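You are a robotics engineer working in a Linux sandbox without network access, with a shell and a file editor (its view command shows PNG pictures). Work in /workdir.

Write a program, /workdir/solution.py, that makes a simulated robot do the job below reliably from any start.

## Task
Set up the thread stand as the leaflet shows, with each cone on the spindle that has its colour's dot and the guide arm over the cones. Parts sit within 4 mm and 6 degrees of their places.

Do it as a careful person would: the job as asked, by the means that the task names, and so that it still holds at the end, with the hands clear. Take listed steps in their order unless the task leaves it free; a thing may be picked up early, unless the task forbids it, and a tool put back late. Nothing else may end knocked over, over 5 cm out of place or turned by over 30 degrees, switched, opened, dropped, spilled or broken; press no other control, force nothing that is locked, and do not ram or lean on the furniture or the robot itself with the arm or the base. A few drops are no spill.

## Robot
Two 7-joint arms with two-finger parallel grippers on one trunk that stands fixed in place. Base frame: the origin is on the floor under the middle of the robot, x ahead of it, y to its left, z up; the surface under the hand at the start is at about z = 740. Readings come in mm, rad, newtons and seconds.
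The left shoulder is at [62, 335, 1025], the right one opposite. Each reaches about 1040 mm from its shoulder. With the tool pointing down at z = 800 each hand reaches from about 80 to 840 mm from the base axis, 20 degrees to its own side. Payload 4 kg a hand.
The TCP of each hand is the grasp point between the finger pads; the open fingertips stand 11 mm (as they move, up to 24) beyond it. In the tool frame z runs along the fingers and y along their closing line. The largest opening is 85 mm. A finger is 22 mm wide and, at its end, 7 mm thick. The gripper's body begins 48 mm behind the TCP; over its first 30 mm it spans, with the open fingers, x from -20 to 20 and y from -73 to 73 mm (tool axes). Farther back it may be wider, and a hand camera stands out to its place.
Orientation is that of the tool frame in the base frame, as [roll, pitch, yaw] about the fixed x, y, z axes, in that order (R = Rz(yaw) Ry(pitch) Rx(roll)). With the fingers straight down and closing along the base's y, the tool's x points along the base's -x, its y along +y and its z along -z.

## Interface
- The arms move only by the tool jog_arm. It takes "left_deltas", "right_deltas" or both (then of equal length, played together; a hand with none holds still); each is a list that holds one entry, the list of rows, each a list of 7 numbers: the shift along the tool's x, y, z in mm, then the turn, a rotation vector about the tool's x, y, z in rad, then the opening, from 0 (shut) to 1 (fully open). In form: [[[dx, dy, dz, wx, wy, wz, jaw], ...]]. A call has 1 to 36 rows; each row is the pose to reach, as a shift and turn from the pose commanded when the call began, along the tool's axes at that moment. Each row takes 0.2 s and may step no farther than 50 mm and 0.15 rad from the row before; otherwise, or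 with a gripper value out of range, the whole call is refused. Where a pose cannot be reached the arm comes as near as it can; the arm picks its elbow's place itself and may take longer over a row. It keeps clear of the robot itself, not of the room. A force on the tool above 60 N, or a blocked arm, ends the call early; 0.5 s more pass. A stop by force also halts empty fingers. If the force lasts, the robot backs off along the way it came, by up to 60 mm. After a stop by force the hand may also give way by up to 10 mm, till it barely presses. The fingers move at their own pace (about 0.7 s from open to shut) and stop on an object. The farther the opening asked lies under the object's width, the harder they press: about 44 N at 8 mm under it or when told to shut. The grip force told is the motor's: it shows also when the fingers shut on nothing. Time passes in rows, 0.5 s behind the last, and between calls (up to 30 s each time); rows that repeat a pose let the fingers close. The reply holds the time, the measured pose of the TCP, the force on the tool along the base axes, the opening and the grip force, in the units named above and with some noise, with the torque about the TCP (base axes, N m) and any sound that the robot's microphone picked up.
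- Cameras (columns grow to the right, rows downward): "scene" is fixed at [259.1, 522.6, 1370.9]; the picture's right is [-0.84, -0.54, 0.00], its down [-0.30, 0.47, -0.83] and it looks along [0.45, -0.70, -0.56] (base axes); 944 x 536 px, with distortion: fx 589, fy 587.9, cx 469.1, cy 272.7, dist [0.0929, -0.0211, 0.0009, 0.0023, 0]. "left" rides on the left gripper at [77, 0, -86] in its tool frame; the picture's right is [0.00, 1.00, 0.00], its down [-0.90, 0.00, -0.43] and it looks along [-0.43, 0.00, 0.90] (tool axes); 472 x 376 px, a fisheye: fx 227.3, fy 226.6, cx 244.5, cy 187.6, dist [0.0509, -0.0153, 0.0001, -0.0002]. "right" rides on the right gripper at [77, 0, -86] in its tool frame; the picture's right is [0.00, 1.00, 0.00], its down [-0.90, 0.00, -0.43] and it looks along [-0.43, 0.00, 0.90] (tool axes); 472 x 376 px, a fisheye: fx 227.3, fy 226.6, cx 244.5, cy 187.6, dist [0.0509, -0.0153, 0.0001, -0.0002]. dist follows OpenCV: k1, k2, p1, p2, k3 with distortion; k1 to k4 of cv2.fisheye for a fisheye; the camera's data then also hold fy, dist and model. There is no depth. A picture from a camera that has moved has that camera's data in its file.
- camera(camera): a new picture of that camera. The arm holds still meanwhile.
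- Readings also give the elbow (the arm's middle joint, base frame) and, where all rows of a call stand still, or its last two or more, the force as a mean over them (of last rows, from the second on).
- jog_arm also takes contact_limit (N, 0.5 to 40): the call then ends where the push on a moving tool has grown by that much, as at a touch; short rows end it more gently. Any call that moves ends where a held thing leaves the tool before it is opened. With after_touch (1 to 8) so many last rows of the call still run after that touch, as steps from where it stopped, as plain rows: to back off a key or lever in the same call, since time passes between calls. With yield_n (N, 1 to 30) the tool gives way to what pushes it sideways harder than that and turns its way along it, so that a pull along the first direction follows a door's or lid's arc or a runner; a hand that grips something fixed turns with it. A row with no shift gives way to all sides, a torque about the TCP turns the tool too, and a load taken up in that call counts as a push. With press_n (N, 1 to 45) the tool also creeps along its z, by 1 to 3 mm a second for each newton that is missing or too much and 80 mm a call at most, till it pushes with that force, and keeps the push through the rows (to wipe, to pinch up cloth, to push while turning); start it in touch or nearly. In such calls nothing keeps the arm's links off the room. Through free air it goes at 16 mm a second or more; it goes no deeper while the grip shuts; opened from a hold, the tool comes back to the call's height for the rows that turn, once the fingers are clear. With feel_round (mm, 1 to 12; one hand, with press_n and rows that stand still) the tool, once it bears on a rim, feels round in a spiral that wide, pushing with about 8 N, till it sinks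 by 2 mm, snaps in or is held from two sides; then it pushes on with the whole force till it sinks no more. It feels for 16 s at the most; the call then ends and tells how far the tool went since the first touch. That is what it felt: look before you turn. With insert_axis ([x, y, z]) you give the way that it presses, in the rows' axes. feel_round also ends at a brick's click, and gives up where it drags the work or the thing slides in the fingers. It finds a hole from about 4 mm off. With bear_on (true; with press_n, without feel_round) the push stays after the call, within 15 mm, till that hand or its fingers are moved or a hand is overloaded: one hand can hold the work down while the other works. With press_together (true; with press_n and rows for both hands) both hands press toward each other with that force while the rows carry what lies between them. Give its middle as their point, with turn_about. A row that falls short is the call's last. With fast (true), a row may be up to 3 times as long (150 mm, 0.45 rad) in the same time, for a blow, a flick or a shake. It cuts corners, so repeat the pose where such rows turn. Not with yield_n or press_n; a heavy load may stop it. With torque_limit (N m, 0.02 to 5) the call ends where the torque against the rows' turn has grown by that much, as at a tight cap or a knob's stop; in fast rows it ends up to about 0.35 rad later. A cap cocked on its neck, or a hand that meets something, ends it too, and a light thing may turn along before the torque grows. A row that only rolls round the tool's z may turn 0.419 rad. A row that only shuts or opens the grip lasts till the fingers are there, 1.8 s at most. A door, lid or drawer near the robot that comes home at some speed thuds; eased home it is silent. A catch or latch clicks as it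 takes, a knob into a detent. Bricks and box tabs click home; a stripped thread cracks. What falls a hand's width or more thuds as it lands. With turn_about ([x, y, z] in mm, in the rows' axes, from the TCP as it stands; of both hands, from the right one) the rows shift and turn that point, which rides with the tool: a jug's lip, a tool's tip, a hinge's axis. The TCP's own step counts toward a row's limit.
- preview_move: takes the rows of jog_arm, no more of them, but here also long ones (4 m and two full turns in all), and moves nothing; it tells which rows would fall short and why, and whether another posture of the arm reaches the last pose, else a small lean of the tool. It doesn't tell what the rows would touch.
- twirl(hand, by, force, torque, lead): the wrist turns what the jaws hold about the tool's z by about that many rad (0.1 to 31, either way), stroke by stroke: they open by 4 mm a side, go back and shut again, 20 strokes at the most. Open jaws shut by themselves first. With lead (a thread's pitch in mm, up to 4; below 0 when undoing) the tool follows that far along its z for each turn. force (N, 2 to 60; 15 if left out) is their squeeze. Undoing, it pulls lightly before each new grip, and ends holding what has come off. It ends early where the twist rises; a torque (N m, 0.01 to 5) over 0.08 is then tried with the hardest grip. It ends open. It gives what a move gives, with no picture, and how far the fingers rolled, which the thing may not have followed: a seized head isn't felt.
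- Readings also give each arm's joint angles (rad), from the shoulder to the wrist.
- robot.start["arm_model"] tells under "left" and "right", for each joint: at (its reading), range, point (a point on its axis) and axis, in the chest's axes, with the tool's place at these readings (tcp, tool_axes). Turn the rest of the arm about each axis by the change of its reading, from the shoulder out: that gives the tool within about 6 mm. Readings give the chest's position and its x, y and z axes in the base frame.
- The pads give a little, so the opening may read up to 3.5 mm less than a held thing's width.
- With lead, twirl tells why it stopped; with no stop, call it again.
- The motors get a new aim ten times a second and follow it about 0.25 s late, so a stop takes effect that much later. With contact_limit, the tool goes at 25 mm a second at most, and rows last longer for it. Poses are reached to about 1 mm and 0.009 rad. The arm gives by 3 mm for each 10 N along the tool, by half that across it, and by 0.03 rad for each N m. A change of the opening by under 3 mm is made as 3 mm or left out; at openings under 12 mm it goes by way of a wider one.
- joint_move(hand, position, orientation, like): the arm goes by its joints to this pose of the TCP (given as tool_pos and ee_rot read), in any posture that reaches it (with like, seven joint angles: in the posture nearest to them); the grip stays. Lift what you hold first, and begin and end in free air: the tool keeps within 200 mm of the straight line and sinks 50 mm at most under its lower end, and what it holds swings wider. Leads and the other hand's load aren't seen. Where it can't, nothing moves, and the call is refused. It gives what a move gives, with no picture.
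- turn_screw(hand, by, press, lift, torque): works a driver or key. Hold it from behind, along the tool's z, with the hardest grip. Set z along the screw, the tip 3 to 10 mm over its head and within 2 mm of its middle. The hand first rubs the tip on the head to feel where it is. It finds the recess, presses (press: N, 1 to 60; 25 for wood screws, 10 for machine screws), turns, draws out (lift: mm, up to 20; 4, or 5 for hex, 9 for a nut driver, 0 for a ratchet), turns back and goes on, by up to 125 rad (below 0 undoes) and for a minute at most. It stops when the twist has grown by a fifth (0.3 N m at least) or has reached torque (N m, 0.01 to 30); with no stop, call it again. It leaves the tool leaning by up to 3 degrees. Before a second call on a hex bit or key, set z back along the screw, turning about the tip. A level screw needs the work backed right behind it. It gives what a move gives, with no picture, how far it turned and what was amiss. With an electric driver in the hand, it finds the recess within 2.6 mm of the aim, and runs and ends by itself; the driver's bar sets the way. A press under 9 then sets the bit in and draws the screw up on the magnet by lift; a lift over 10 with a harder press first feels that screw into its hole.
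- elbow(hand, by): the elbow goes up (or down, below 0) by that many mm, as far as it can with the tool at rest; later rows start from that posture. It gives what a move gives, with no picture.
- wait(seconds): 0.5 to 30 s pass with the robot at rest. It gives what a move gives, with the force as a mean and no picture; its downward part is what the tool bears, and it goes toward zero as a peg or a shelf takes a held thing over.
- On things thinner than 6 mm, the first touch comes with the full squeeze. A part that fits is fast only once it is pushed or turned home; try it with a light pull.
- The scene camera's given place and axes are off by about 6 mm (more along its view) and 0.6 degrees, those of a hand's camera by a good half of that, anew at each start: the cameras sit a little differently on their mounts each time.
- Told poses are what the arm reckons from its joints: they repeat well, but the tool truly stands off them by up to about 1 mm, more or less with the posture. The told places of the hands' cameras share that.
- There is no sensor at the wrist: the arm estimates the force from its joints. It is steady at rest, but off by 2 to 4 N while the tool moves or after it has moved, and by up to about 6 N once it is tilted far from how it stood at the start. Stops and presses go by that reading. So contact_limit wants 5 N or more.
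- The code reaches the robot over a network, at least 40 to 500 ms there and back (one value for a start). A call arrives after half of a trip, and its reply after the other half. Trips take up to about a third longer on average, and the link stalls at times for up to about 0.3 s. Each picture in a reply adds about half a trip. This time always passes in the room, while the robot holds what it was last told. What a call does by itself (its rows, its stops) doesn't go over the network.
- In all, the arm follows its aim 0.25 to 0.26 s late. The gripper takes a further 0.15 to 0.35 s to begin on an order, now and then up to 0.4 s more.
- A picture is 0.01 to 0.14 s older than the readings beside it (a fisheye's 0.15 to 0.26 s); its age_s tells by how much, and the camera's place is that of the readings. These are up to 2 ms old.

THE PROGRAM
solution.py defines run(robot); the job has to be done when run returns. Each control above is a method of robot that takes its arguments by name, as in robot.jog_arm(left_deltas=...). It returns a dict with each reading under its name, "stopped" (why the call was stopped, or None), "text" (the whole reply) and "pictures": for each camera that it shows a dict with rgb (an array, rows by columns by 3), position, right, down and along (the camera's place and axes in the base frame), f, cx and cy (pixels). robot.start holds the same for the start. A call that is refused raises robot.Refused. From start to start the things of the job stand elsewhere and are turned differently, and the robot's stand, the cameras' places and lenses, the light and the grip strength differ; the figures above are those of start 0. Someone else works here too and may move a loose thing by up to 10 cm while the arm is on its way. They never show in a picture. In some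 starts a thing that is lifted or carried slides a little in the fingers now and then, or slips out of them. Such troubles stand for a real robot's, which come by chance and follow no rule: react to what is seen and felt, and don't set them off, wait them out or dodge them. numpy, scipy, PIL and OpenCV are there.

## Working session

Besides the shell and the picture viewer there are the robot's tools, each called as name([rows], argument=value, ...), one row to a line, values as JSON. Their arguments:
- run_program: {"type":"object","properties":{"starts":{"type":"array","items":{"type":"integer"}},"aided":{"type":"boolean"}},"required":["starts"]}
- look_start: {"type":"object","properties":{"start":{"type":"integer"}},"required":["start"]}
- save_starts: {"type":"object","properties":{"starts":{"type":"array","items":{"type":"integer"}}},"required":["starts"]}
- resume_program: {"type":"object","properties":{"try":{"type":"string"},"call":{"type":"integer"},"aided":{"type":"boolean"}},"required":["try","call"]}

Start 0 reads:
time_s: 0.0
left_tool_pos: [538.7, 72.0, 1078.2]
left_ee_rot: [-3.142, 0.0, -3.14]
left_contact_force: [0.0, 0.0, 0.0]
left_ft_torque: [0.0, 0.0, 0.0]
left_finger_gap: 85.1
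left_gripper_force: 0.0
left_joint angles: [0.307, 0.611, -0.407, 0.949, 0.229, 1.62, 2.506]
left_elbow: [290.1, 262.9, 1370.9]
right_tool_pos: [466.3, -279.2, 1020.9]
right_ee_rot: [-3.142, 0.0, -3.141]
right_contact_force: [0.0, 0.0, 0.0]
right_ft_torque: [0.0, 0.0, 0.0]
right_finger_gap: 85.1
right_gripper_force: 0.1
right_joint angles: [-0.707, 0.681, -1.459, 1.6, 0.679, 1.477, 2.346]
right_elbow: [250.8, -507.1, 1356.0]
chest position: [0.1, -0.1, 1024.8]
chest axes: [[1.0, 0.0004, 0.0], [-0.0004, 1.0, 0.0], [0.0, 0.0, 1.0]]
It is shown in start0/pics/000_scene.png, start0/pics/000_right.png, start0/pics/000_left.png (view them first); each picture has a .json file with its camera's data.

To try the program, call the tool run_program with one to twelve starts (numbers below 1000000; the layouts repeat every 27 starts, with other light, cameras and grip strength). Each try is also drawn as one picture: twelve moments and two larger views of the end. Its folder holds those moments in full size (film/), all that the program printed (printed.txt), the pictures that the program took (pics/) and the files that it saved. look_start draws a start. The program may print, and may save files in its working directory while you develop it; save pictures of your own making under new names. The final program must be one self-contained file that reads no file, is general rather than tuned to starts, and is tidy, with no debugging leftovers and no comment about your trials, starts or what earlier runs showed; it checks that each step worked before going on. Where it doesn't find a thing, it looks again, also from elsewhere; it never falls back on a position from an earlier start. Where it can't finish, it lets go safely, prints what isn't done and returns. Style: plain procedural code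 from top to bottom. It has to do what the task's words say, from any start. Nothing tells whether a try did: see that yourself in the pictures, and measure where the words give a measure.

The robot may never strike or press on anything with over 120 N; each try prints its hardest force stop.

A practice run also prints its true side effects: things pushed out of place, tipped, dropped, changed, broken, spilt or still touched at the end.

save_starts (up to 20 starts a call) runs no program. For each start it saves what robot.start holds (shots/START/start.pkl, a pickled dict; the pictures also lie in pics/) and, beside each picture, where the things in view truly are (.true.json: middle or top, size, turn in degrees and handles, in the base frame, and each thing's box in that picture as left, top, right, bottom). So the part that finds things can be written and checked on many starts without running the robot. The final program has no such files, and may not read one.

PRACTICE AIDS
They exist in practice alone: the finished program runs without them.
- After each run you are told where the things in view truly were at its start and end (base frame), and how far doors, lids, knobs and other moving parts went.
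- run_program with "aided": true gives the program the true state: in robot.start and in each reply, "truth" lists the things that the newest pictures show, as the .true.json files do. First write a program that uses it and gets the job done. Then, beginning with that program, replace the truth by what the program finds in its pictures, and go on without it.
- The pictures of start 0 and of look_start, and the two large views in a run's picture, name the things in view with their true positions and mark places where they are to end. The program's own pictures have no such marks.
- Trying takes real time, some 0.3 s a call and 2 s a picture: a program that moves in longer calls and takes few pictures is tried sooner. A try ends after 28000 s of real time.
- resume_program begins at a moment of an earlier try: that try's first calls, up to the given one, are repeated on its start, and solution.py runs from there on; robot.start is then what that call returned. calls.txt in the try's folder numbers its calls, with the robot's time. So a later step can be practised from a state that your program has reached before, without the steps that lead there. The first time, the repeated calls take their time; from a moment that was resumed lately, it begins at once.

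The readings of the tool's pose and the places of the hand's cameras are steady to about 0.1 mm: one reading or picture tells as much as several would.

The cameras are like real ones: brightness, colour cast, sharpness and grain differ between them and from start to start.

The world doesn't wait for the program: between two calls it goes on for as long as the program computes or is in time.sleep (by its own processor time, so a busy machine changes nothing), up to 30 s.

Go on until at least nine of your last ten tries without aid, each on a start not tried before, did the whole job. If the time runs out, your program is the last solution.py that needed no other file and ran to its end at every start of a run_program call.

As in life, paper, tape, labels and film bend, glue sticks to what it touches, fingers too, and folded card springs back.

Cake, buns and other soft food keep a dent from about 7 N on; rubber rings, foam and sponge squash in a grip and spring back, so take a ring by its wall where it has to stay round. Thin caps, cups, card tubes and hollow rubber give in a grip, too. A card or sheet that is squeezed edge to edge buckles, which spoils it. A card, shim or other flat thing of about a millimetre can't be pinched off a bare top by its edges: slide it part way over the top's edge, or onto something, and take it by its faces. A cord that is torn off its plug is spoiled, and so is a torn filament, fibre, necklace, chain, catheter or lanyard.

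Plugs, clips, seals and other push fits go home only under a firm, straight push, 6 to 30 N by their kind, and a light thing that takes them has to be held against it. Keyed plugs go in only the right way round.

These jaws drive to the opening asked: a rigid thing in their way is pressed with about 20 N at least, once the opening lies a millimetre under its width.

```bash
cd /workdir; ls -laR . | head -50; cat start0/pics/*.json; nproc; python3 -c "import cv2, scipy, numpy; print(cv2.__version__, scipy.__version__, numpy.__version__)"
```

```text
.:
total 16
drwxr-xr-x  4 agent agent 4096 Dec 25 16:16 .
drwxr-xr-x 22 root  root  4096 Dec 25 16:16 ..
drwxr-xr-x  2 agent agent 4096 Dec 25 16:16 pics
drwxr-xr-x  3 agent agent 4096 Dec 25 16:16 start0

./pics:
total 8
drwxr-xr-x 2 agent agent 4096 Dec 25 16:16 .
drwxr-xr-x 4 agent agent 4096 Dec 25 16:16 ..

./start0:
total 12
drwxr-xr-x 3 agent agent 4096 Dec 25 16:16 .
drwxr-xr-x 4 agent agent 4096 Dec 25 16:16 ..
drwxr-xr-x 2 agent agent 4096 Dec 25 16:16 pics

./start0/pics:
total 1232
drwxr-xr-x 2 agent agent   4096 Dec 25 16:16 .
drwxr-xr-x 3 agent agent   4096 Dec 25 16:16 ..
-rw-r--r-- 1 agent agent    268 Jan  1  1970 000_left.json
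-rw-r--r-- 1 agent agent 278472 Jan  1  1970 000_left.png
-rw-r--r-- 1 agent agent    272 Jan  1  1970 000_right.json
-rw-r--r-- 1 agent agent 261020 Jan  1  1970 000_right.png
-rw-r--r-- 1 agent agent    274 Jan  1  1970 000_scene.json
-rw-r--r-- 1 agent agent 700318 Jan  1  1970 000_scene.png
{"position": [462.0, 72.3, 1164.2], "right": [-0.0011, 1.0, 0.001], "down": [0.9022, 0.0005, 0.4312], "along": [0.4312, 0.0013, -0.9022], "f": 227.3, "cx": 244.5, "cy": 187.6, "fy": 226.6, "dist": [0.0509, -0.0153, 0.0001, -0.0002], "model": "fisheye", "age_s": 0.205}{"position": [389.2, -279.8, 1107.3], "right": [-0.0001, 1.0, 0.0009], "down": [0.9021, -0.0003, 0.4314], "along": [0.4314, 0.0008, -0.9021], "f": 227.3, "cx": 244.5, "cy": 187.6, "fy": 226.6, "dist": [0.0509, -0.0153, 0.0001, -0.0002], "model": "fisheye", "age_s": 0.196}{"position": [259.1, 522.6, 1370.9], "right": [-0.8414, -0.5404, 0.0], "down": [-0.3028, 0.4714, -0.8283], "along": [0.4477, -0.6969, -0.5603], "f": 589.0, "cx": 469.1, "cy": 272.7, "fy": 587.9, "dist": [0.0929, -0.0211, 0.0009, 0.0023, 0], "model": "radial", "age_s": 0.09}2
4.12.0 1.16.1 2.3.5
```

View /workdir/start0/pics/000_scene.png

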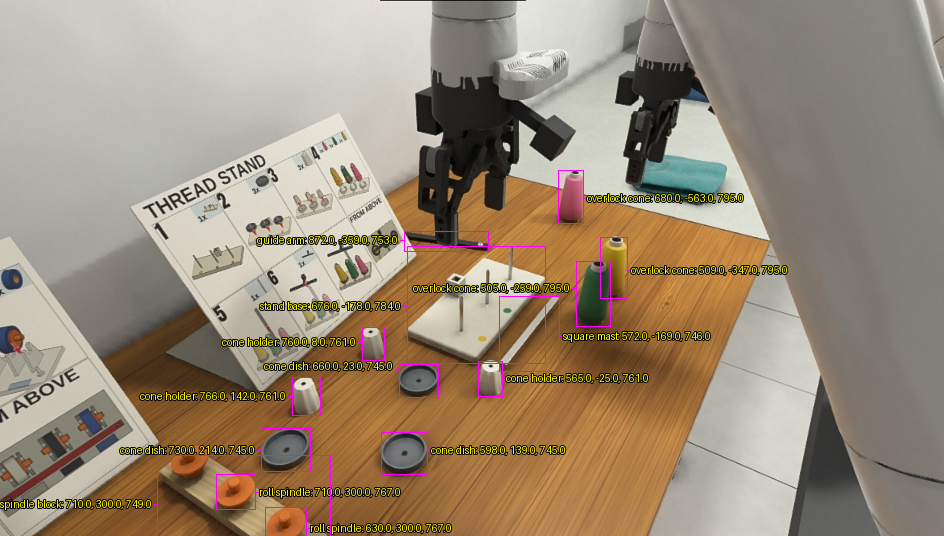

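View /workdir/start0/pics/000_right.png

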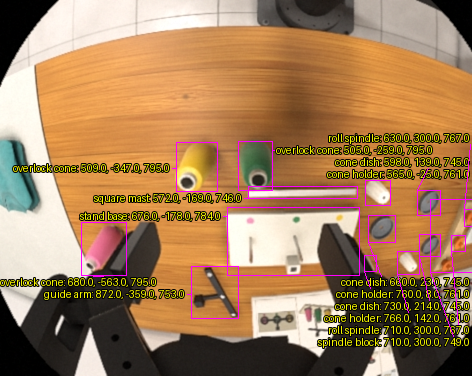

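View /workdir/start0/pics/000_left.png

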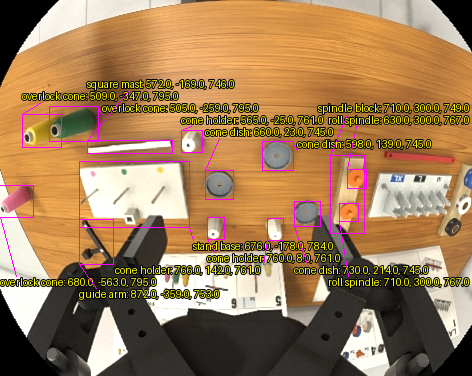

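save_starts(starts=[0,1,2,3,4,5,6,7,8,9,10,11,12,13,14,15,16,17,18,19])

```text
shots/0: start.pkl, pics/000_scene.true.json, pics/000_right.true.json, pics/000_left.true.json
shots/1: start.pkl, pics/000_scene.true.json, pics/000_right.true.json, pics/000_left.true.json
shots/2: start.pkl, pics/000_scene.true.json, pics/000_right.true.json, pics/000_left.true.json
shots/3: start.pkl, pics/000_scene.true.json, pics/000_right.true.json, pics/000_left.true.json
shots/4: start.pkl, pics/000_scene.true.json, pics/000_right.true.json, pics/000_left.true.json
shots/5: start.pkl, pics/000_scene.true.json, pics/000_right.true.json, pics/000_left.true.json
shots/6: start.pkl, pics/000_scene.true.json, pics/000_right.true.json, pics/000_left.true.json
shots/7: start.pkl, pics/000_scene.true.json, pics/000_right.true.json, pics/000_left.true.json
shots/8: start.pkl, pics/000_scene.true.json, pics/000_right.true.json, pics/000_left.true.json
shots/9: start.pkl, pics/000_scene.true.json, pics/000_right.true.json, pics/000_left.true.json
shots/10: start.pkl, pics/000_scene.true.json, pics/000_right.true.json, pics/000_left.true.json
shots/11: start.pkl, pics/000_scene.true.json, pics/000_right.true.json, pics/000_left.true.json
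shots/12: start.pkl, pics/000_scene.true.json, pics/000_right.true.json, pics/000_left.true.json
shots/13: start.pkl, pics/000_scene.true.json, pics/000_right.true.json, pics/000_left.true.json
shots/14: start.pkl, pics/000_scene.true.json, pics/000_right.true.json, pics/000_left.true.json
shots/15: start.pkl, pics/000_scene.true.json, pics/000_right.true.json, pics/000_left.true.json
shots/16: start.pkl, pics/000_scene.true.json, pics/000_right.true.json, pics/000_left.true.json
shots/17: start.pkl, pics/000_scene.true.json, pics/000_right.true.json, pics/000_left.true.json
shots/18: start.pkl, pics/000_scene.true.json, pics/000_right.true.json, pics/000_left.true.json
shots/19: start.pkl, pics/000_scene.true.json, pics/000_right.true.json, pics/000_left.true.json
```

look_start(start=1)

```text
time_s: 0.0
left_tool_pos: [499.6, 213.2, 1017.7]
left_ee_rot: [-3.14, 0.0, -3.141]
left_contact_force: [0.0, 0.0, 0.0]
left_ft_torque: [0.0, 0.0, 0.0]
left_finger_gap: 85.1
left_gripper_force: 0.1
left_joint angles: [-0.183, 0.457, -0.679, 1.468, 0.29, 1.318, 2.625]
left_elbow: [238.0, 370.1, 1404.1]
right_tool_pos: [416.5, -194.7, 1112.8]
right_ee_rot: [-3.14, 0.002, 3.14]
right_contact_force: [0.0, 0.0, 0.0]
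right_ft_torque: [0.0, 0.0, 0.0]
right_finger_gap: 85.1
right_gripper_force: 0.1
right_joint angles: [-0.497, 0.377, -1.257, 1.442, 0.36, 1.576, 2.405]
right_elbow: [187.0, -410.1, 1418.0]
chest position: [0.2, -0.2, 1024.8]
chest axes: [[1.0, 0.0004, 0.0], [-0.0004, 1.0, 0.0], [0.0, 0.0, 1.0]]
pictures: runs/002_start1/pics/000_scene.png, runs/002_start1/pics/000_right.png, runs/002_start1/pics/000_left.png
```

```bash
cd /workdir; ls -R shots/0; python3 -c "
import json,pickle
for c in ['scene','left','right']:
    d=json.load(open(f'shots/0/pics/000_{c}.true.json'))
    print(c)
    if isinstance(d,dict):
        for k,v in d.items(): print(k,v)
    else:
        for t in d: print(t)
s=pickle.load(open('shots/0/start.pkl','rb'))
for k,v in s.items():
    if k=='pictures':
        for c,p in v.items(): print(c,{a:(b if a!='rgb' else b.shape) for a,b in p.items()})
    else: print(k,repr(v))
"
```

```text
shots/0:
pics
start.pkl

shots/0/pics:
000_left.json
000_left.png
000_left.true.json
000_right.json
000_right.png
000_right.true.json
000_scene.json
000_scene.png
000_scene.true.json
scene
time_s 0.0
things [{'name': 'stand base', 'centre': [676.0, -178.0, 784.0], 'size': [256.0, 132.0, 88.0], 'yaw': -88.0, 'tilt': 0, 'foot_top_z': [740.0, 828.0], 'box': [407, 246, 545, 363]}, {'name': 'cone dish', 'centre': [660.0, 23.0, 745.0], 'size': [58.0, 58.0, 11.0], 'yaw': 147.0, 'tilt': 0, 'foot_top_z': [740.0, 751.0], 'box': [399, 364, 438, 397]}, {'name': 'cone holder', 'centre': [565.0, -25.0, 761.0], 'size': [35.0, 33.0, 42.0], 'yaw': -32.0, 'tilt': 0, 'foot_top_z': [740.0, 782.0], 'box': [478, 361, 502, 396]}, {'name': 'cone dish', 'centre': [598.0, 139.0, 745.0], 'size': [58.0, 58.0, 11.0], 'yaw': -11.0, 'tilt': 0, 'foot_top_z': [740.0, 751.0], 'box': [381, 432, 427, 474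]}, {'name': 'cone holder', 'centre': [760.0, 8.0, 761.0], 'size': [35.0, 33.0, 42.0], 'yaw': 138.0, 'tilt': 0, 'foot_top_z': [740.0, 782.0], 'box': [362, 327, 384, 360]}, {'name': 'cone dish', 'centre': [730.0, 214.0, 745.0], 'size': [58.0, 58.0, 11.0], 'yaw': -88.0, 'tilt': 0, 'foot_top_z': [740.0, 751.0], 'box': [261, 428, 310, 471]}, {'name': 'cone holder', 'centre': [766.0, 142.0, 761.0], 'size': [35.0, 33.0, 42.0], 'yaw': -95.0, 'tilt': 0, 'foot_top_z': [740.0, 782.0], 'box': [292, 377, 320, 415]}, {'name': 'overlock cone', 'centre': [509.0, -347.0, 795.0], 'size': [53.0, 53.0, 110.0], 'yaw': 178.0, 'tilt': 0, 'foot_top_z': [740.0, 850.0], 'box': [600, 237, 627, 298]}, {'name': 'overlock cone', 'centre': [505.0, -259.0, 795.0], 'size': [53.0, 53.0, 110.0], 'yaw': -95.0, 'tilt': 0, 'foot_top_z': [740.0, 850.0], 'box': [576, 261, 610, 326]}, {'name': 'overlock cone', 'centre': [680.0, -563.0, 795.0], 'size': [53.0, 53.0, 110.0], 'yaw': -141.0, 'tilt': 0, 'foot_top_z': [740.0, 850.0], 'box': [558, 170, 583, 223]}, {'name': 'square mast', 'centre': [572.0, -169.0, 746.0], 'size': [12.0, 12.0, 200.0], 'yaw': 142.0, 'tilt': 90, 'foot_top_z': [740.0, 752.0], 'box': [499, 296, 559, 371]}, {'name': 'guide arm', 'centre': [872.0, -359.0, 753.0], 'size': [200.0, 81.0, 26.0], 'yaw': -163.0, 'tilt': 0, 'foot_top_z': [740.0, 766.0], 'box': [404, 231, 488, 251]}, {'name': 'roll spindle', 'centre': [630.0, 300.0, 767.0], 'size': [40.0, 40.0, 51.0], 'yaw': 90.0, 'tilt': 0, 'foot_top_z': [742.0, 793.0], 'box': [265, 507, 306, 545]}, {'name': 'roll spindle', 'centre': [710.0, 300.0, 767.0], 'size': [40.0, 40.0, 51.0], 'yaw': 90.0, 'tilt': 0, 'foot_top_z': [742.0, 793.0], 'box': [216, 474, 255, 509]}, {'name': 'spindle block', 'centre': [710.0, 300.0, 749.0], 'size': [44.0, 230.0, 18.0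], 'yaw': -90.0, 'tilt': 0, 'foot_top_z': [740.0, 758.0], 'box': [157, 455, 330, 551]}]
left
time_s 0.0
things [{'name': 'stand base', 'centre': [676.0, -178.0, 784.0], 'size': [256.0, 132.0, 88.0], 'yaw': -88.0, 'tilt': 0, 'foot_top_z': [740.0, 828.0], 'box': [79, 161, 189, 227]}, {'name': 'cone dish', 'centre': [660.0, 23.0, 745.0], 'size': [58.0, 58.0, 11.0], 'yaw': 147.0, 'tilt': 0, 'foot_top_z': [740.0, 751.0], 'box': [205, 170, 233, 199]}, {'name': 'cone holder', 'centre': [565.0, -25.0, 761.0], 'size': [35.0, 33.0, 42.0], 'yaw': -32.0, 'tilt': 0, 'foot_top_z': [740.0, 782.0], 'box': [181, 130, 202, 152]}, {'name': 'cone dish', 'centre': [598.0, 139.0, 745.0], 'size': [58.0, 58.0, 11.0], 'yaw': -11.0, 'tilt': 0, 'foot_top_z': [740.0, 751.0], 'box': [262, 141, 293, 170]}, {'name': 'cone holder', 'centre': [760.0, 8.0, 761.0], 'size': [35.0, 33.0, 42.0], 'yaw': 138.0, 'tilt': 0, 'foot_top_z': [740.0, 782.0], 'box': [207, 217, 224, 239]}, {'name': 'cone dish', 'centre': [730.0, 214.0, 745.0], 'size': [58.0, 58.0, 11.0], 'yaw': -88.0, 'tilt': 0, 'foot_top_z': [740.0, 751.0], 'box': [294, 201, 320, 226]}, {'name': 'cone holder', 'centre': [766.0, 142.0, 761.0], 'size': [35.0, 33.0, 42.0], 'yaw': -95.0, 'tilt': 0, 'foot_top_z': [740.0, 782.0], 'box': [267, 218, 283, 240]}, {'name': 'overlock cone', 'centre': [509.0, -347.0, 795.0], 'size': [53.0, 53.0, 110.0], 'yaw': 178.0, 'tilt': 0, 'foot_top_z': [740.0, 850.0], 'box': [22, 114, 61, 147]}, {'name': 'overlock cone', 'centre': [505.0, -259.0, 795.0], 'size': [53.0, 53.0, 110.0], 'yaw': -95.0, 'tilt': 0, 'foot_top_z': [740.0, 850.0], 'box': [49, 106, 98, 141]}, {'name': 'overlock cone', 'centre': [680.0, -563.0, 795.0], 'size': [53.0, 53.0, 110.0], 'yaw': -141.0, 'tilt': 0, 'foot_top_z': [740.0, 850.0], 'box': [-1, 185, 33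, 217]}, {'name': 'square mast', 'centre': [572.0, -169.0, 746.0], 'size': [12.0, 12.0, 200.0], 'yaw': 142.0, 'tilt': 90, 'foot_top_z': [740.0, 752.0], 'box': [87, 140, 172, 153]}, {'name': 'guide arm', 'centre': [872.0, -359.0, 753.0], 'size': [200.0, 81.0, 26.0], 'yaw': -163.0, 'tilt': 0, 'foot_top_z': [740.0, 766.0], 'box': [79, 219, 113, 264]}, {'name': 'roll spindle', 'centre': [630.0, 300.0, 767.0], 'size': [40.0, 40.0, 51.0], 'yaw': 90.0, 'tilt': 0, 'foot_top_z': [742.0, 793.0], 'box': [347, 169, 366, 188]}, {'name': 'roll spindle', 'centre': [710.0, 300.0, 767.0], 'size': [40.0, 40.0, 51.0], 'yaw': 90.0, 'tilt': 0, 'foot_top_z': [742.0, 793.0], 'box': [339, 203, 358, 221]}, {'name': 'spindle block', 'centre': [710.0, 300.0, 749.0], 'size': [44.0, 230.0, 18.0], 'yaw': -90.0, 'tilt': 0, 'foot_top_z': [740.0, 758.0], 'box': [330, 155, 364, 233]}]
right
time_s 0.0
things [{'name': 'stand base', 'centre': [676.0, -178.0, 784.0], 'size': [256.0, 132.0, 88.0], 'yaw': -88.0, 'tilt': 0, 'foot_top_z': [740.0, 828.0], 'box': [227, 207, 359, 275]}, {'name': 'cone dish', 'centre': [660.0, 23.0, 745.0], 'size': [58.0, 58.0, 11.0], 'yaw': 147.0, 'tilt': 0, 'foot_top_z': [740.0, 751.0], 'box': [368, 215, 395, 242]}, {'name': 'cone holder', 'centre': [565.0, -25.0, 761.0], 'size': [35.0, 33.0, 42.0], 'yaw': -32.0, 'tilt': 0, 'foot_top_z': [740.0, 782.0], 'box': [365, 180, 390, 205]}, {'name': 'cone dish', 'centre': [598.0, 139.0, 745.0], 'size': [58.0, 58.0, 11.0], 'yaw': -11.0, 'tilt': 0, 'foot_top_z': [740.0, 751.0], 'box': [417, 190, 440, 215]}, {'name': 'cone holder', 'centre': [760.0, 8.0, 761.0], 'size': [35.0, 33.0, 42.0], 'yaw': 138.0, 'tilt': 0, 'foot_top_z': [740.0, 782.0], 'box': [364, 255, 376, 271]}, {'name': 'cone dish', 'centre': [730.0, 214.0, 745.0], 'size': [58.0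, 58.0, 11.0], 'yaw': -88.0, 'tilt': 0, 'foot_top_z': [740.0, 751.0], 'box': [419, 234, 440, 256]}, {'name': 'cone holder', 'centre': [766.0, 142.0, 761.0], 'size': [35.0, 33.0, 42.0], 'yaw': -95.0, 'tilt': 0, 'foot_top_z': [740.0, 782.0], 'box': [397, 251, 419, 274]}, {'name': 'overlock cone', 'centre': [509.0, -347.0, 795.0], 'size': [53.0, 53.0, 110.0], 'yaw': 178.0, 'tilt': 0, 'foot_top_z': [740.0, 850.0], 'box': [176, 142, 217, 191]}, {'name': 'overlock cone', 'centre': [505.0, -259.0, 795.0], 'size': [53.0, 53.0, 110.0], 'yaw': -95.0, 'tilt': 0, 'foot_top_z': [740.0, 850.0], 'box': [238, 141, 272, 190]}, {'name': 'overlock cone', 'centre': [680.0, -563.0, 795.0], 'size': [53.0, 53.0, 110.0], 'yaw': -141.0, 'tilt': 0, 'foot_top_z': [740.0, 850.0], 'box': [81, 222, 126, 275]}, {'name': 'square mast', 'centre': [572.0, -169.0, 746.0], 'size': [12.0, 12.0, 200.0], 'yaw': 142.0, 'tilt': 90, 'foot_top_z': [740.0, 752.0], 'box': [248, 186, 357, 198]}, {'name': 'guide arm', 'centre': [872.0, -359.0, 753.0], 'size': [200.0, 81.0, 26.0], 'yaw': -163.0, 'tilt': 0, 'foot_top_z': [740.0, 766.0], 'box': [191, 266, 238, 318]}, {'name': 'roll spindle', 'centre': [630.0, 300.0, 767.0], 'size': [40.0, 40.0, 51.0], 'yaw': 90.0, 'tilt': 0, 'foot_top_z': [742.0, 793.0], 'box': [464, 209, 477, 226]}, {'name': 'roll spindle', 'centre': [710.0, 300.0, 767.0], 'size': [40.0, 40.0, 51.0], 'yaw': 90.0, 'tilt': 0, 'foot_top_z': [742.0, 793.0], 'box': [451, 235, 465, 251]}, {'name': 'spindle block', 'centre': [710.0, 300.0, 749.0], 'size': [44.0, 230.0, 18.0], 'yaw': -90.0, 'tilt': 0, 'foot_top_z': [740.0, 758.0], 'box': [430, 199, 476, 272]}]
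stopped None
text 'time_s: 0.0\nleft_tool_pos: [538.7, 72.0, 1078.2]\nleft_ee_rot: [-3.142, 0.0, -3.14]\nleft_contact_force: [0.0, 0.0, 0.0]\nleft_ft_torque: [0.0, 0.0, 0.0]\nleft_finger_gap: 85.1\nleft_gripper_force: 0.0\nleft_joint angles: [0.307, 0.611, -0.407, 0.949, 0.229, 1.62, 2.506]\nleft_elbow: [290.1, 262.9, 1370.9]\nright_tool_pos: [466.3, -279.2, 1020.9]\nright_ee_rot: [-3.142, 0.0, -3.141]\nright_contact_force: [0.0, 0.0, 0.0]\nright_ft_torque: [0.0, 0.0, 0.0]\nright_finger_gap: 85.1\nright_gripper_force: 0.1\nright_joint angles: [-0.707, 0.681, -1.459, 1.6, 0.679, 1.477, 2.346]\nright_elbow: [250.8, -507.1, 1356.0]\nchest position: [0.1, -0.1, 1024.8]\nchest axes: [[1.0, 0.0004, 0.0], [-0.0004, 1.0, 0.0], [0.0, 0.0, 1.0]]'
time_s 0.0
left_tool_pos [538.7, 72.0, 1078.2]
left_ee_rot [-3.142, 0.0, -3.14]
left_contact_force [0.0, 0.0, 0.0]
left_ft_torque [0.0, 0.0, 0.0]
left_finger_gap 85.1
left_gripper_force 0.0
left_joint angles [0.307, 0.611, -0.407, 0.949, 0.229, 1.62, 2.506]
left_elbow [290.1, 262.9, 1370.9]
right_tool_pos [466.3, -279.2, 1020.9]
right_ee_rot [-3.142, 0.0, -3.141]
right_contact_force [0.0, 0.0, 0.0]
right_ft_torque [0.0, 0.0, 0.0]
right_finger_gap 85.1
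right_gripper_force 0.1
right_joint angles [-0.707, 0.681, -1.459, 1.6, 0.679, 1.477, 2.346]
right_elbow [250.8, -507.1, 1356.0]
chest position [0.1, -0.1, 1024.8]
chest axes [[1.0, 0.0004, 0.0], [-0.0004, 1.0, 0.0], [0.0, 0.0, 1.0]]
scene {'position': array([ 259.1,  522.6, 1370.9]), 'right': array([-0.8414, -0.5404,  0.    ]), 'down': array([-0.3028,  0.4714, -0.8283]), 'along': array([ 0.4477, -0.6969, -0.5603]), 'f': 589.0, 'cx': 469.1, 'cy': 272.7, 'fy': 587.9, 'dist': array([ 0.0929, -0.0211,  0.0009,  0.0023,  0.    ]), 'model': 'radial', 'age_s': 0.09, 'rgb': (536, 944, 3)}
right {'position': array([ 389.2, -279.8, 1107.3]), 'right': array([-1.e-04,  1.e+00,  9.e-04]), 'down': array([ 9.021e-01, -3.000e-04,  4.314e-01]), 'along': array([ 4.314e-01,  8.000e-04, -9.021e-01]), 'f': 227.3, 'cx': 244.5, 'cy': 187.6, 'fy': 226.6, 'dist': array([ 0.0509, -0.0153,  0.0001, -0.0002]), 'model': 'fisheye', 'age_s': 0.196, 'rgb': (376, 472, 3)}
left {'position': array([ 462. ,   72.3, 1164.2]), 'right': array([-0.0011,  1.    ,  0.001 ]), 'down': array([9.022e-01, 5.000e-04, 4.312e-01]), 'along': array([ 0.4312,  0.0013, -0.9022]), 'f': 227.3, 'cx': 244.5, 'cy': 187.6, 'fy': 226.6, 'dist': array([ 0.0509, -0.0153,  0.0001, -0.0002]), 'model': 'fisheye', 'age_s': 0.205, 'rgb': (376, 472, 3)}
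arm_model {'left': {'at': [0.307, 0.61087, -0.40666, 0.94963, 0.22934, 1.61932, 2.50594], 'range': [[-3.05433, 3.05433], [-2.19911, 2.19911], [-3.05433, 3.05433], [0.03491, 2.53073], [-3.05433, 3.05433], [-2.04204, 2.04204], [-3.05433, 3.05433]], 'point': [[60.0, 330.0, -128.4], [61.6, 335.1, 0.0], [178.6, 304.7, 172.3], [289.9, 263.3, 346.1], [453.7, 134.9, 357.6], [538.8, 72.0, 362.8], [538.7, 71.8, 195.3]], 'axis': [[0.0, 0.0, -1.0], [0.3023, 0.9532, 0.0], [0.5467, -0.1734, 0.8192], [0.5865, 0.7775, -0.2269], [0.8041, -0.5925, 0.0484], [0.5932, 0.8051, 0.0002], [0.0, 0.0002, -1.0]], 'slides': [False, False, False, False, False, False, False], 'tcp': [538.7, 71.9, 53.3], 'tool_axes': [[-1.0, -0.0006, 0.0], [-0.0006, 1.0, 0.0002], [0.0, 0.0002, -1.0]]}, 'right': {'at': [-0.70633, 0.6805, -1.4584, 1.60064, 0.67928, 1.47637, 2.34572], 'range': [[-3.05433, 3.05433], [-2.19911, 2.19911], [-3.05433, 3.05433], [0.03491, 2.53073], [-3.05433, 3.05433], [-2.04204, 2.04204], [-3.05433, 3.05433]], 'point': [[60.0, -330.0, -128.4], [56.5, -334.1, 0.0], [153.1, -424.9, 163.5], [250.5, -507.0, 331.0], [392.4, -355.1, 315.5], [466.1, -279.6, 305.5], [466.1, -279.4, 138.1]], 'axis': [[0.0, 0.0, 1.0], [0.6491, 0.7607, 0.0], [-0.4787, 0.4084, -0.7772], [-0.5147, 0.5866, 0.6253], [-0.6967, -0.7112, 0.0937], [-0.7144, 0.6998, -0.0003], [-0.0006, -0.0003, 1.0]], 'slides': [False, False, False, False, False, False, False], 'tcp': [466.2, -279.4, -4.0], 'tool_axes': [[-1.0, 0.0002, -0.0006], [0.0002, 1.0, 0.0003], [0.0006, 0.0003, -1.0]]}}
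```

View /workdir/runs/002_start1/pics/000_scene.png

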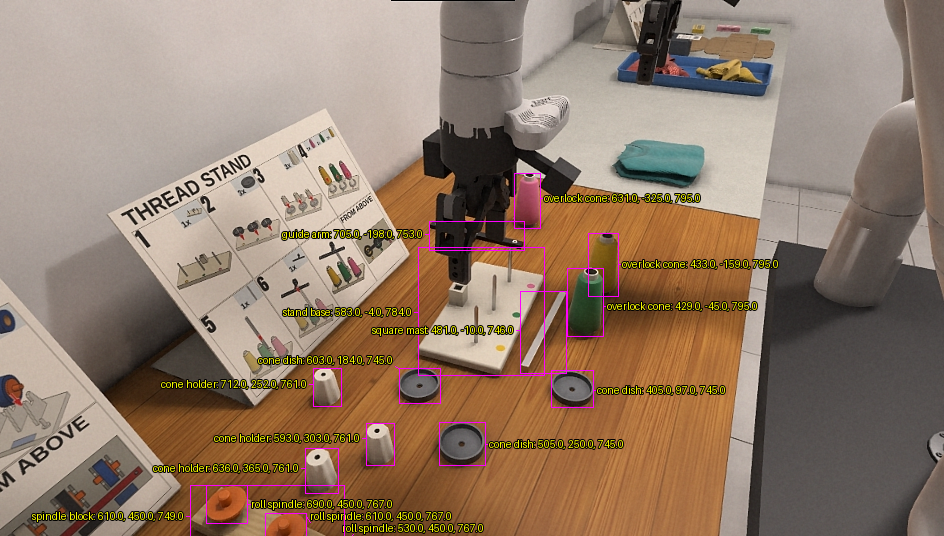

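save_starts(starts=[20,21,22,23,24,25,26,27,28,29,30,31,32,33,34,35,36,37,38,39])

```text
shots/20: start.pkl, pics/000_scene.true.json, pics/000_right.true.json, pics/000_left.true.json
shots/21: start.pkl, pics/000_scene.true.json, pics/000_right.true.json, pics/000_left.true.json
shots/22: start.pkl, pics/000_scene.true.json, pics/000_right.true.json, pics/000_left.true.json
shots/23: start.pkl, pics/000_scene.true.json, pics/000_right.true.json, pics/000_left.true.json
shots/24: start.pkl, pics/000_scene.true.json, pics/000_right.true.json, pics/000_left.true.json
shots/25: start.pkl, pics/000_scene.true.json, pics/000_right.true.json, pics/000_left.true.json
shots/26: start.pkl, pics/000_scene.true.json, pics/000_right.true.json, pics/000_left.true.json
shots/27: start.pkl, pics/000_scene.true.json, pics/000_right.true.json, pics/000_left.true.json
shots/28: start.pkl, pics/000_scene.true.json, pics/000_right.true.json, pics/000_left.true.json
shots/29: start.pkl, pics/000_scene.true.json, pics/000_right.true.json, pics/000_left.true.json
shots/30: start.pkl, pics/000_scene.true.json, pics/000_right.true.json, pics/000_left.true.json
shots/31: start.pkl, pics/000_scene.true.json, pics/000_right.true.json, pics/000_left.true.json
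shots/32: start.pkl, pics/000_scene.true.json, pics/000_right.true.json, pics/000_left.true.json
shots/33: start.pkl, pics/000_scene.true.json, pics/000_right.true.json, pics/000_left.true.json
shots/34: start.pkl, pics/000_scene.true.json, pics/000_right.true.json, pics/000_left.true.json
shots/35: start.pkl, pics/000_scene.true.json, pics/000_right.true.json, pics/000_left.true.json
shots/36: start.pkl, pics/000_scene.true.json, pics/000_right.true.json, pics/000_left.true.json
shots/37: start.pkl, pics/000_scene.true.json, pics/000_right.true.json, pics/000_left.true.json
shots/38: start.pkl, pics/000_scene.true.json, pics/000_right.true.json, pics/000_left.true.json
shots/39: start.pkl, pics/000_scene.true.json, pics/000_right.true.json, pics/000_left.true.json
```

```bash
cd /workdir; cat > tab.py <<'E'
import json,pickle,sys
for s in range(int(sys.argv[1]),int(sys.argv[2])):
    th={}
    for c in ['scene','left','right']:
        for t in json.load(open(f'shots/{s}/pics/000_{c}.true.json'))['things']:
            th.setdefault((t['name'],tuple(t['centre'])),(t,[]))[1].append(c[0])
    st=pickle.load(open(f'shots/{s}/start.pkl','rb'))
    print('==',s,st['left_tool_pos'],st['right_tool_pos'],st['pictures']['scene']['position'],st['pictures']['scene']['along'], st['chest position'])
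    by={}
    for (n,c),(t,cs) in sorted(th.items()):
        by.setdefault(n,[]).append(f"{int(c[0])},{int(c[1])},{int(c[2])}"+(f"/{t['yaw']:.0f}" if n in('stand base','square mast','guide arm') else '')+(f" T{t['tilt']}" if t['tilt'] else ''))
    print('   ',' | '.join(f"{n}: {'  '.join(v)}" for n,v in by.items() if n not in ('roll spindle',)))
E
python3 tab.py 0 30
```

```text
== 0 [538.7, 72.0, 1078.2] [466.3, -279.2, 1020.9] [ 259.1  522.6 1370.9] [ 0.4477 -0.6969 -0.5603] [0.1, -0.1, 1024.8]
    cone dish: 598,139,745  660,23,745  730,214,745 | cone holder: 565,-25,761  760,8,761  766,142,761 | guide arm: 872,-359,753/-163 | overlock cone: 505,-259,795  509,-347,795  680,-563,795 | spindle block: 710,300,749 | square mast: 572,-169,746/142 T90 | stand base: 676,-178,784/-88
== 1 [499.6, 213.2, 1017.7] [416.5, -194.7, 1112.8] [ 284.8  693.3 1355.9] [ 0.3505 -0.7466 -0.5654] [0.2, -0.2, 1024.8]
    cone dish: 405,97,745  505,250,745  603,184,745 | cone holder: 593,303,761  636,365,761  712,252,761 | guide arm: 705,-198,753/1 | overlock cone: 429,-45,795  433,-159,795  631,-325,795 | spindle block: 610,450,749 | square mast: 481,-10,746/142 T90 | stand base: 583,-4,784/-85
== 2 [440.1, 446.4, 1065.0] [376.2, -13.6, 1032.1] [ 210.   179.3 1843. ] [ 0.3048 -0.0859 -0.9485] [0.0, -0.1, 1024.9]
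    cone dish: 558,258,745  614,390,745  807,407,745 | cone holder: 400,136,761  502,429,761  659,303,761 | guide arm: 805,-256,753/-87 | guide bar: 537,700,746 | overlock cone: 418,44,795  610,-366,795  700,-116,795 | spindle block: 660,500,749 | square mast: 512,22,746/123 T90 | stand base: 697,116,784/91
== 3 [426.6, 171.7, 1109.4] [514.3, -176.1, 1025.8] [ 169.4  703.4 1511.8] [ 0.3952 -0.6584 -0.6406] [-0.1, 0.1, 1024.8]
    cone dish: 357,-74,745  518,201,745  744,97,745 | cone holder: 369,189,761  643,287,761  671,174,761 | guide arm: 829,-232,753/179 | overlock cone: 337,-207,795  432,-195,795  477,-271,795 | square mast: 473,8,746/139 T90 | stand base: 611,-1,784/-95
== 4 [430.2, 162.7, 1098.2] [481.3, -252.8, 1030.5] [ 314.2  782.7 1557.6] [ 0.1665 -0.6958 -0.6986] [-0.0, -0.1, 1024.8]
    cone dish: 397,90,745  569,372,745  695,294,745 | cone holder: 332,182,761  469,343,761  604,237,761 | guide arm: 698,-326,753/-115 | overlock cone: 383,-23,795  505,-381,795  539,-163,795 | square mast: 485,0,746/141 T90 | stand base: 605,43,784/-76
== 5 [460.8, 288.4, 1092.6] [447.1, -106.6, 1081.2] [ 201.2  852.1 1909. ] [ 0.3248 -0.5286 -0.7843] [-0.1, 0.2, 1024.8]
    cone dish: 459,206,745  570,422,745  628,214,745 | cone holder: 630,320,761  694,406,761  739,232,761 | guide arm: 871,-233,753/147 | overlock cone: 456,-140,795  632,-229,795  804,-68,795 | spindle block: 660,500,749 | square mast: 518,20,746/152 T90 | stand base: 635,34,784/-87
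== 6 [440.6, 130.4, 1068.3] [479.7, -256.6, 1023.6] [ 314.  -799.7 1531.1] [ 0.3798  0.6646 -0.6434] [-0.1, 0.1, 1024.7]
    cone dish: 407,159,745  512,113,745  553,-13,745 | cone holder: 511,-94,761  621,178,761  738,276,761 | guide arm: 804,-429,753/175 | overlock cone: 432,-166,795  482,-320,795  581,-343,795 | spindle block: 660,350,749 | square mast: 560,-163,746/146 T90 | stand base: 690,-139,784/-82
== 7 [435.2, 147.9, 1112.6] [483.7, -247.2, 1043.3] [ 391.5  648.2 1538. ] [ 0.1401 -0.7163 -0.6836] [-0.0, -0.2, 1024.7]
    cone dish: 446,-38,745  721,213,745  741,130,745 | cone holder: 433,62,761  515,115,761  720,62,761 | guide arm: 858,-421,753/47 | overlock cone: 451,-170,795  555,-487,795  556,-382,795 | square mast: 531,-151,746/136 T90 | stand base: 669,-162,784/-85
== 8 [447.4, 107.2, 1069.1] [493.8, -227.4, 1007.1] [  70.8  685.5 1469.5] [ 0.5066 -0.6122 -0.6071] [-0.0, 0.1, 1024.8]
    cone dish: 369,94,745  457,276,745  685,86,745 | cone holder: 432,-96,761  609,107,761  798,53,761 | guide arm: 901,-364,753/148 | overlock cone: 518,-260,795  681,-357,795  696,-263,795 | square mast: 528,-72,746/141 T90 | stand base: 689,-122,784/176
== 9 [415.6, 196.0, 1091.6] [520.3, -157.7, 984.8] [ 225.4  686.  1502.1] [ 0.3284 -0.6706 -0.6652] [0.0, 0.1, 1024.7]
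    cone dish: 364,192,745  697,271,745  704,364,745 | cone holder: 396,284,761  528,256,761  619,170,761 | guide arm: 649,-371,753/85 | overlock cone: 464,-337,795  472,-150,795  788,-181,795 | square mast: 466,20,746/146 T90 | stand base: 636,-44,784/-69
== 10 [436.7, 144.8, 1055.1] [500.4, -213.6, 1047.2] [  124.  -1194.3  1704. ] [ 0.3727  0.7206 -0.5847] [0.1, 0.0, 1024.9]
    cone dish: 333,20,745  580,176,745  701,120,745 | cone holder: 411,151,761  439,20,761  711,201,761 | guide arm: 753,-467,753/-120 | overlock cone: 522,-370,795  620,-382,795  732,-245,795 | spindle block: 610,350,749 | square mast: 468,-121,746/134 T90 | stand base: 593,-74,784/-97
== 11 [511.5, 362.8, 1028.5] [451.3, -89.9, 1036.2] [ 275.8 -786.6 1431.7] [ 0.2951  0.7918 -0.5347] [0.0, 0.1, 1024.7]
    cone dish: 426,295,745  586,260,745  727,137,745 | cone holder: 552,434,761  709,266,761  735,373,761 | guide arm: 816,-238,753/34 | overlock cone: 401,-85,795  557,-151,795  725,33,795 | spindle block: 610,500,749 | square mast: 453,123,746/121 T90 | stand base: 599,50,784/-90
== 12 [501.4, 209.8, 1017.2] [437.5, -141.9, 1069.2] [ 273.3 -886.8 1412.4] [ 0.3959  0.7526 -0.5262] [0.1, 0.1, 1024.8]
    cone dish: 657,182,745  749,261,745  836,-5,745 | cone holder: 469,-47,761  545,296,761  710,78,761 | guide arm: 876,-388,753/-140 | overlock cone: 452,-191,795  531,-131,795  585,-348,795 | spindle block: 710,350,749 | square mast: 600,-44,746/141 T90 | stand base: 704,-121,784/-85
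== 13 [438.5, 138.3, 1051.0] [439.7, -319.3, 1097.9] [ 286.5 -833.2 1501. ] [ 0.2698  0.7195 -0.6399] [-0.1, -0.1, 1024.7]
    cone dish: 411,-144,745  414,9,745  713,157,745 | cone holder: 562,59,761  614,137,761  714,-106,761 | guide arm: 825,-334,753/-166 | overlock cone: 406,-235,795  448,-324,795  612,-354,795 | spindle block: 610,350,749 | square mast: 493,-35,746/145 T90 | stand base: 603,-127,784/-94
== 14 [435.3, 326.2, 1060.5] [373.3, -45.3, 1091.9] [ 306.9 -767.6 1423.8] [ 0.2612  0.7887 -0.5564] [0.1, 0.0, 1024.8]
    cone dish: 411,122,745  572,222,745  651,351,745 | cone holder: 430,309,761  692,207,761  693,270,761 | guide arm: 821,-205,753/22 | overlock cone: 412,-26,795  642,-307,795  733,53,795 | spindle block: 610,450,749 | square mast: 482,-2,746/144 T90 | stand base: 600,1,784/-90
== 15 [506.2, 197.7, 1040.1] [437.3, -142.1, 1107.7] [-143.5 -976.2 1607.3] [ 0.5127  0.6634 -0.545 ] [-0.0, -0.0, 1024.8]
    cone dish: 573,283,745  691,214,745  761,315,745 | cone holder: 414,76,761  495,-24,761  591,201,761 | guide arm: 816,-299,753/-82 | overlock cone: 423,-238,795  546,-442,795  678,-291,795 | spindle block: 660,400,749 | square mast: 564,-60,746/152 T90 | stand base: 677,-48,784/-92
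== 16 [444.8, 116.8, 1073.4] [425.3, -172.8, 1084.7] [   29.6 -1040.5  1660.8] [ 0.4715  0.6578 -0.5874] [-0.0, 0.0, 1024.7]
    cone dish: 573,176,745  722,155,745  802,-73,745 | cone holder: 450,-47,761  600,91,761  688,84,761 | guide arm: 828,-430,753/85 | overlock cone: 665,-506,795  685,-310,795  847,-253,795 | square mast: 539,-91,746/163 T90 | stand base: 673,-98,784/-90
== 17 [479.2, 255.1, 1027.9] [519.2, -160.1, 989.4] [ 137.7  780.3 1904.6] [ 0.3989 -0.4888 -0.7759] [-0.0, 0.0, 1024.8]
    cone dish: 488,217,745  511,1,745  794,235,745 | cone holder: 580,223,761  705,384,761  813,422,761 | guide arm: 914,-208,753/-35 | overlock cone: 453,116,795  520,-90,795  690,-320,795 | spindle block: 710,500,749 | square mast: 575,33,746/140 T90 | stand base: 676,26,784/-92
== 18 [439.4, 136.6, 1061.3] [429.8, -332.6, 1062.6] [ 247.1  690.3 1386.9] [ 0.2204 -0.7919 -0.5695] [0.1, 0.1, 1024.6]
    cone dish: 357,-83,745  406,80,745  602,109,745 | cone holder: 398,199,761  524,139,761  682,246,761 | guide arm: 748,-375,753/-85 | overlock cone: 414,-248,795  622,-304,795  865,-251,795 | spindle block: 610,350,749 | square mast: 461,-98,746/135 T90 | stand base: 575,-111,784/-89
== 19 [525.9, 137.3, 996.5] [473.6, -330.9, 1012.4] [ 126.   618.1 2312.6] [ 0.3156 -0.4174 -0.8522] [0.1, 0.0, 1024.8]
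    cone dish: 517,32,745  533,200,745  769,165,745 | cone holder: 618,122,761  695,30,761  787,82,761 | guide arm: 727,-576,753/-158 | overlock cone: 507,-236,795  582,-341,795  779,-418,795 | spindle block: 710,300,749 | square mast: 611,-135,746/152 T90 | stand base: 742,-141,784/83
== 20 [429.7, 161.7, 1059.9] [478.8, -258.7, 1013.1] [ 169.9  602.2 1662.4] [ 0.3798 -0.4529 -0.8066] [0.0, 0.1, 1024.8]
    cone dish: 384,-28,745  432,237,745  665,252,745 | cone holder: 453,340,761  689,357,761  734,-1,761 | guide arm: 780,-272,753/147 | overlock cone: 511,-254,795  611,-284,795  723,89,795 | square mast: 493,80,746/142 T90 | stand base: 596,-10,784/-90
== 21 [455.1, 64.6, 1092.2] [463.7, -283.9, 1047.5] [ 138.9  649.1 1435.1] [ 0.4584 -0.6626 -0.5923] [-0.0, 0.1, 1024.9]
    cone dish: 401,-158,745  430,-56,745  562,95,745 | cone holder: 451,176,761  599,204,761  726,255,761 | guide arm: 819,-393,753/-25 | overlock cone: 487,-252,795  555,-383,795  657,-325,795 | square mast: 526,-89,746/137 T90 | stand base: 631,-123,784/-89
== 22 [497.1, 219.5, 1036.6] [523.3, -146.2, 1022.4] [ 206.5 -764.6 1387.1] [ 0.4069  0.7218 -0.5599] [0.1, -0.1, 1024.7]
    cone dish: 425,14,745  752,245,745  764,101,745 | cone holder: 458,211,761  642,268,761  679,386,761 | guide arm: 583,-350,753/-160 | overlock cone: 596,-222,795  765,-40,795  773,-244,795 | spindle block: 660,450,749 | square mast: 535,0,746/141 T90 | stand base: 626,42,784/-88
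== 23 [415.4, 197.3, 1090.1] [529.1, -123.9, 1001.2] [ 403.4  784.2 1395. ] [ 0.1648 -0.7756 -0.6093] [-0.2, 0.1, 1024.8]
    cone dish: 404,275,745  618,204,745  626,299,745 | cone holder: 494,340,761  680,380,761  740,202,761 | guide arm: 636,-192,753/167 | overlock cone: 353,-30,795  471,-303,795  497,227,795 | square mast: 477,73,746/138 T90 | stand base: 639,35,784/-5
== 24 [432.9, 155.3, 1062.3] [521.8, -347.1, 994.0] [ 316.9  728.3 1460.3] [ 0.1854 -0.7665 -0.6148] [-0.0, -0.1, 1024.7]
    cone dish: 384,-158,745  416,-36,745  616,274,745 | cone holder: 599,200,761  721,-166,761  794,251,761 | guide arm: 754,-400,753/112 | overlock cone: 434,-446,795  469,-355,795  580,-303,795 | spindle block: 610,350,749 | square mast: 492,-150,746/140 T90 | stand base: 603,-49,784/93
== 25 [492.8, 229.6, 1059.9] [434.2, -150.8, 1057.2] [   35.2 -1401.2  1788.5] [ 0.375   0.7623 -0.5276] [-0.0, 0.0, 1024.8]
    cone dish: 541,197,745  624,290,745  661,184,745 | cone holder: 547,279,761  718,5,761  723,337,761 | guide arm: 826,-304,753/105 | overlock cone: 477,-257,795  541,-392,795  717,-144,795 | spindle block: 610,400,749 | square mast: 442,-45,746/156 T90 | stand base: 599,-50,784/-90
== 26 [435.2, 148.9, 1062.2] [492.1, -230.4, 1042.0] [ 239.7 -933.8 1483. ] [ 0.3433  0.7039 -0.6218] [-0.2, -0.1, 1024.8]
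    cone dish: 397,92,745  555,172,745  717,-162,745 | cone holder: 395,-65,761  625,64,761  629,244,761 | guide arm: 735,-441,753/-149 | overlock cone: 379,-220,795  439,-458,795  532,-391,795 | spindle block: 610,300,749 | square mast: 480,-126,746/146 T90 | stand base: 585,-154,784/-87
== 27 [452.4, 83.3, 1029.5] [431.9, -330.6, 1095.1] [ 398.4 -716.7 1630.9] [ 0.3154  0.476  -0.8209] [0.0, 0.2, 1024.6]
    cone dish: 598,139,745  660,23,745  730,214,745 | cone holder: 565,-25,761  760,8,761  766,142,761 | guide arm: 872,-359,753/-163 | overlock cone: 505,-259,795  509,-347,795  680,-563,795 | spindle block: 710,300,749 | square mast: 572,-169,746/142 T90 | stand base: 676,-178,784/-88
== 28 [509.5, 189.5, 1047.2] [440.1, -133.8, 1048.6] [ 325.7  722.1 1333.5] [ 0.296  -0.7625 -0.5753] [0.0, -0.0, 1024.9]
    cone dish: 405,97,745  505,250,745  603,184,745 | cone holder: 593,303,761  636,365,761  712,252,761 | guide arm: 704,-198,753/1 | overlock cone: 429,-45,795  433,-159,795  631,-325,795 | spindle block: 610,450,749 | square mast: 481,-10,746/142 T90 | stand base: 583,-4,784/-85
== 29 [478.6, 462.9, 1050.1] [454.2, -72.0, 1046.0] [  16.9  714.9 1432.3] [ 0.5913 -0.5538 -0.5863] [-0.2, 0.0, 1024.8]
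    cone dish: 558,258,745  614,390,745  807,407,745 | cone holder: 400,136,761  502,429,761  659,302,761 | guide arm: 805,-256,753/-87 | overlock cone: 418,44,795  610,-367,795  700,-117,795 | spindle block: 660,500,749 | square mast: 512,22,746/123 T90 | stand base: 697,115,784/91
```

```bash
cd /workdir; mkdir -p v; cat > mont.py <<'E'
import cv2,numpy as np,sys
def mont(files,out,cols,scale=1.0):
    ims=[cv2.imread(f) if isinstance(f,str) else f for f in files]
    ims=[cv2.resize(i,None,fx=scale,fy=scale,interpolation=cv2.INTER_CUBIC if scale>1 else cv2.INTER_AREA) for i in ims]
    h=max(i.shape[0] for i in ims); w=max(i.shape[1] for i in ims)
    rows=(len(ims)+cols-1)//cols
    M=np.zeros((rows*h,cols*w,3),np.uint8)
    for k,i in enumerate(ims):
        M[k//cols*h:k//cols*h+i.shape[0],k%cols*w:k%cols*w+i.shape[1]]=i
    cv2.imwrite(out,M)
if __name__=='__main__':
    mont(sys.argv[4:],sys.argv[1],int(sys.argv[2]),float(sys.argv[3]))
E
python3 mont.py v/a.png 2 1 shots/{2,8,23,19}/pics/000_scene.png
python3 -c "
import cv2
i=cv2.imread('shots/0/pics/000_scene.png')
cv2.imwrite('v/b.png',cv2.resize(i[100:420,110:650],None,fx=3.2,fy=3.2,interpolation=cv2.INTER_CUBIC))
"
```

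```text
(no output)
```

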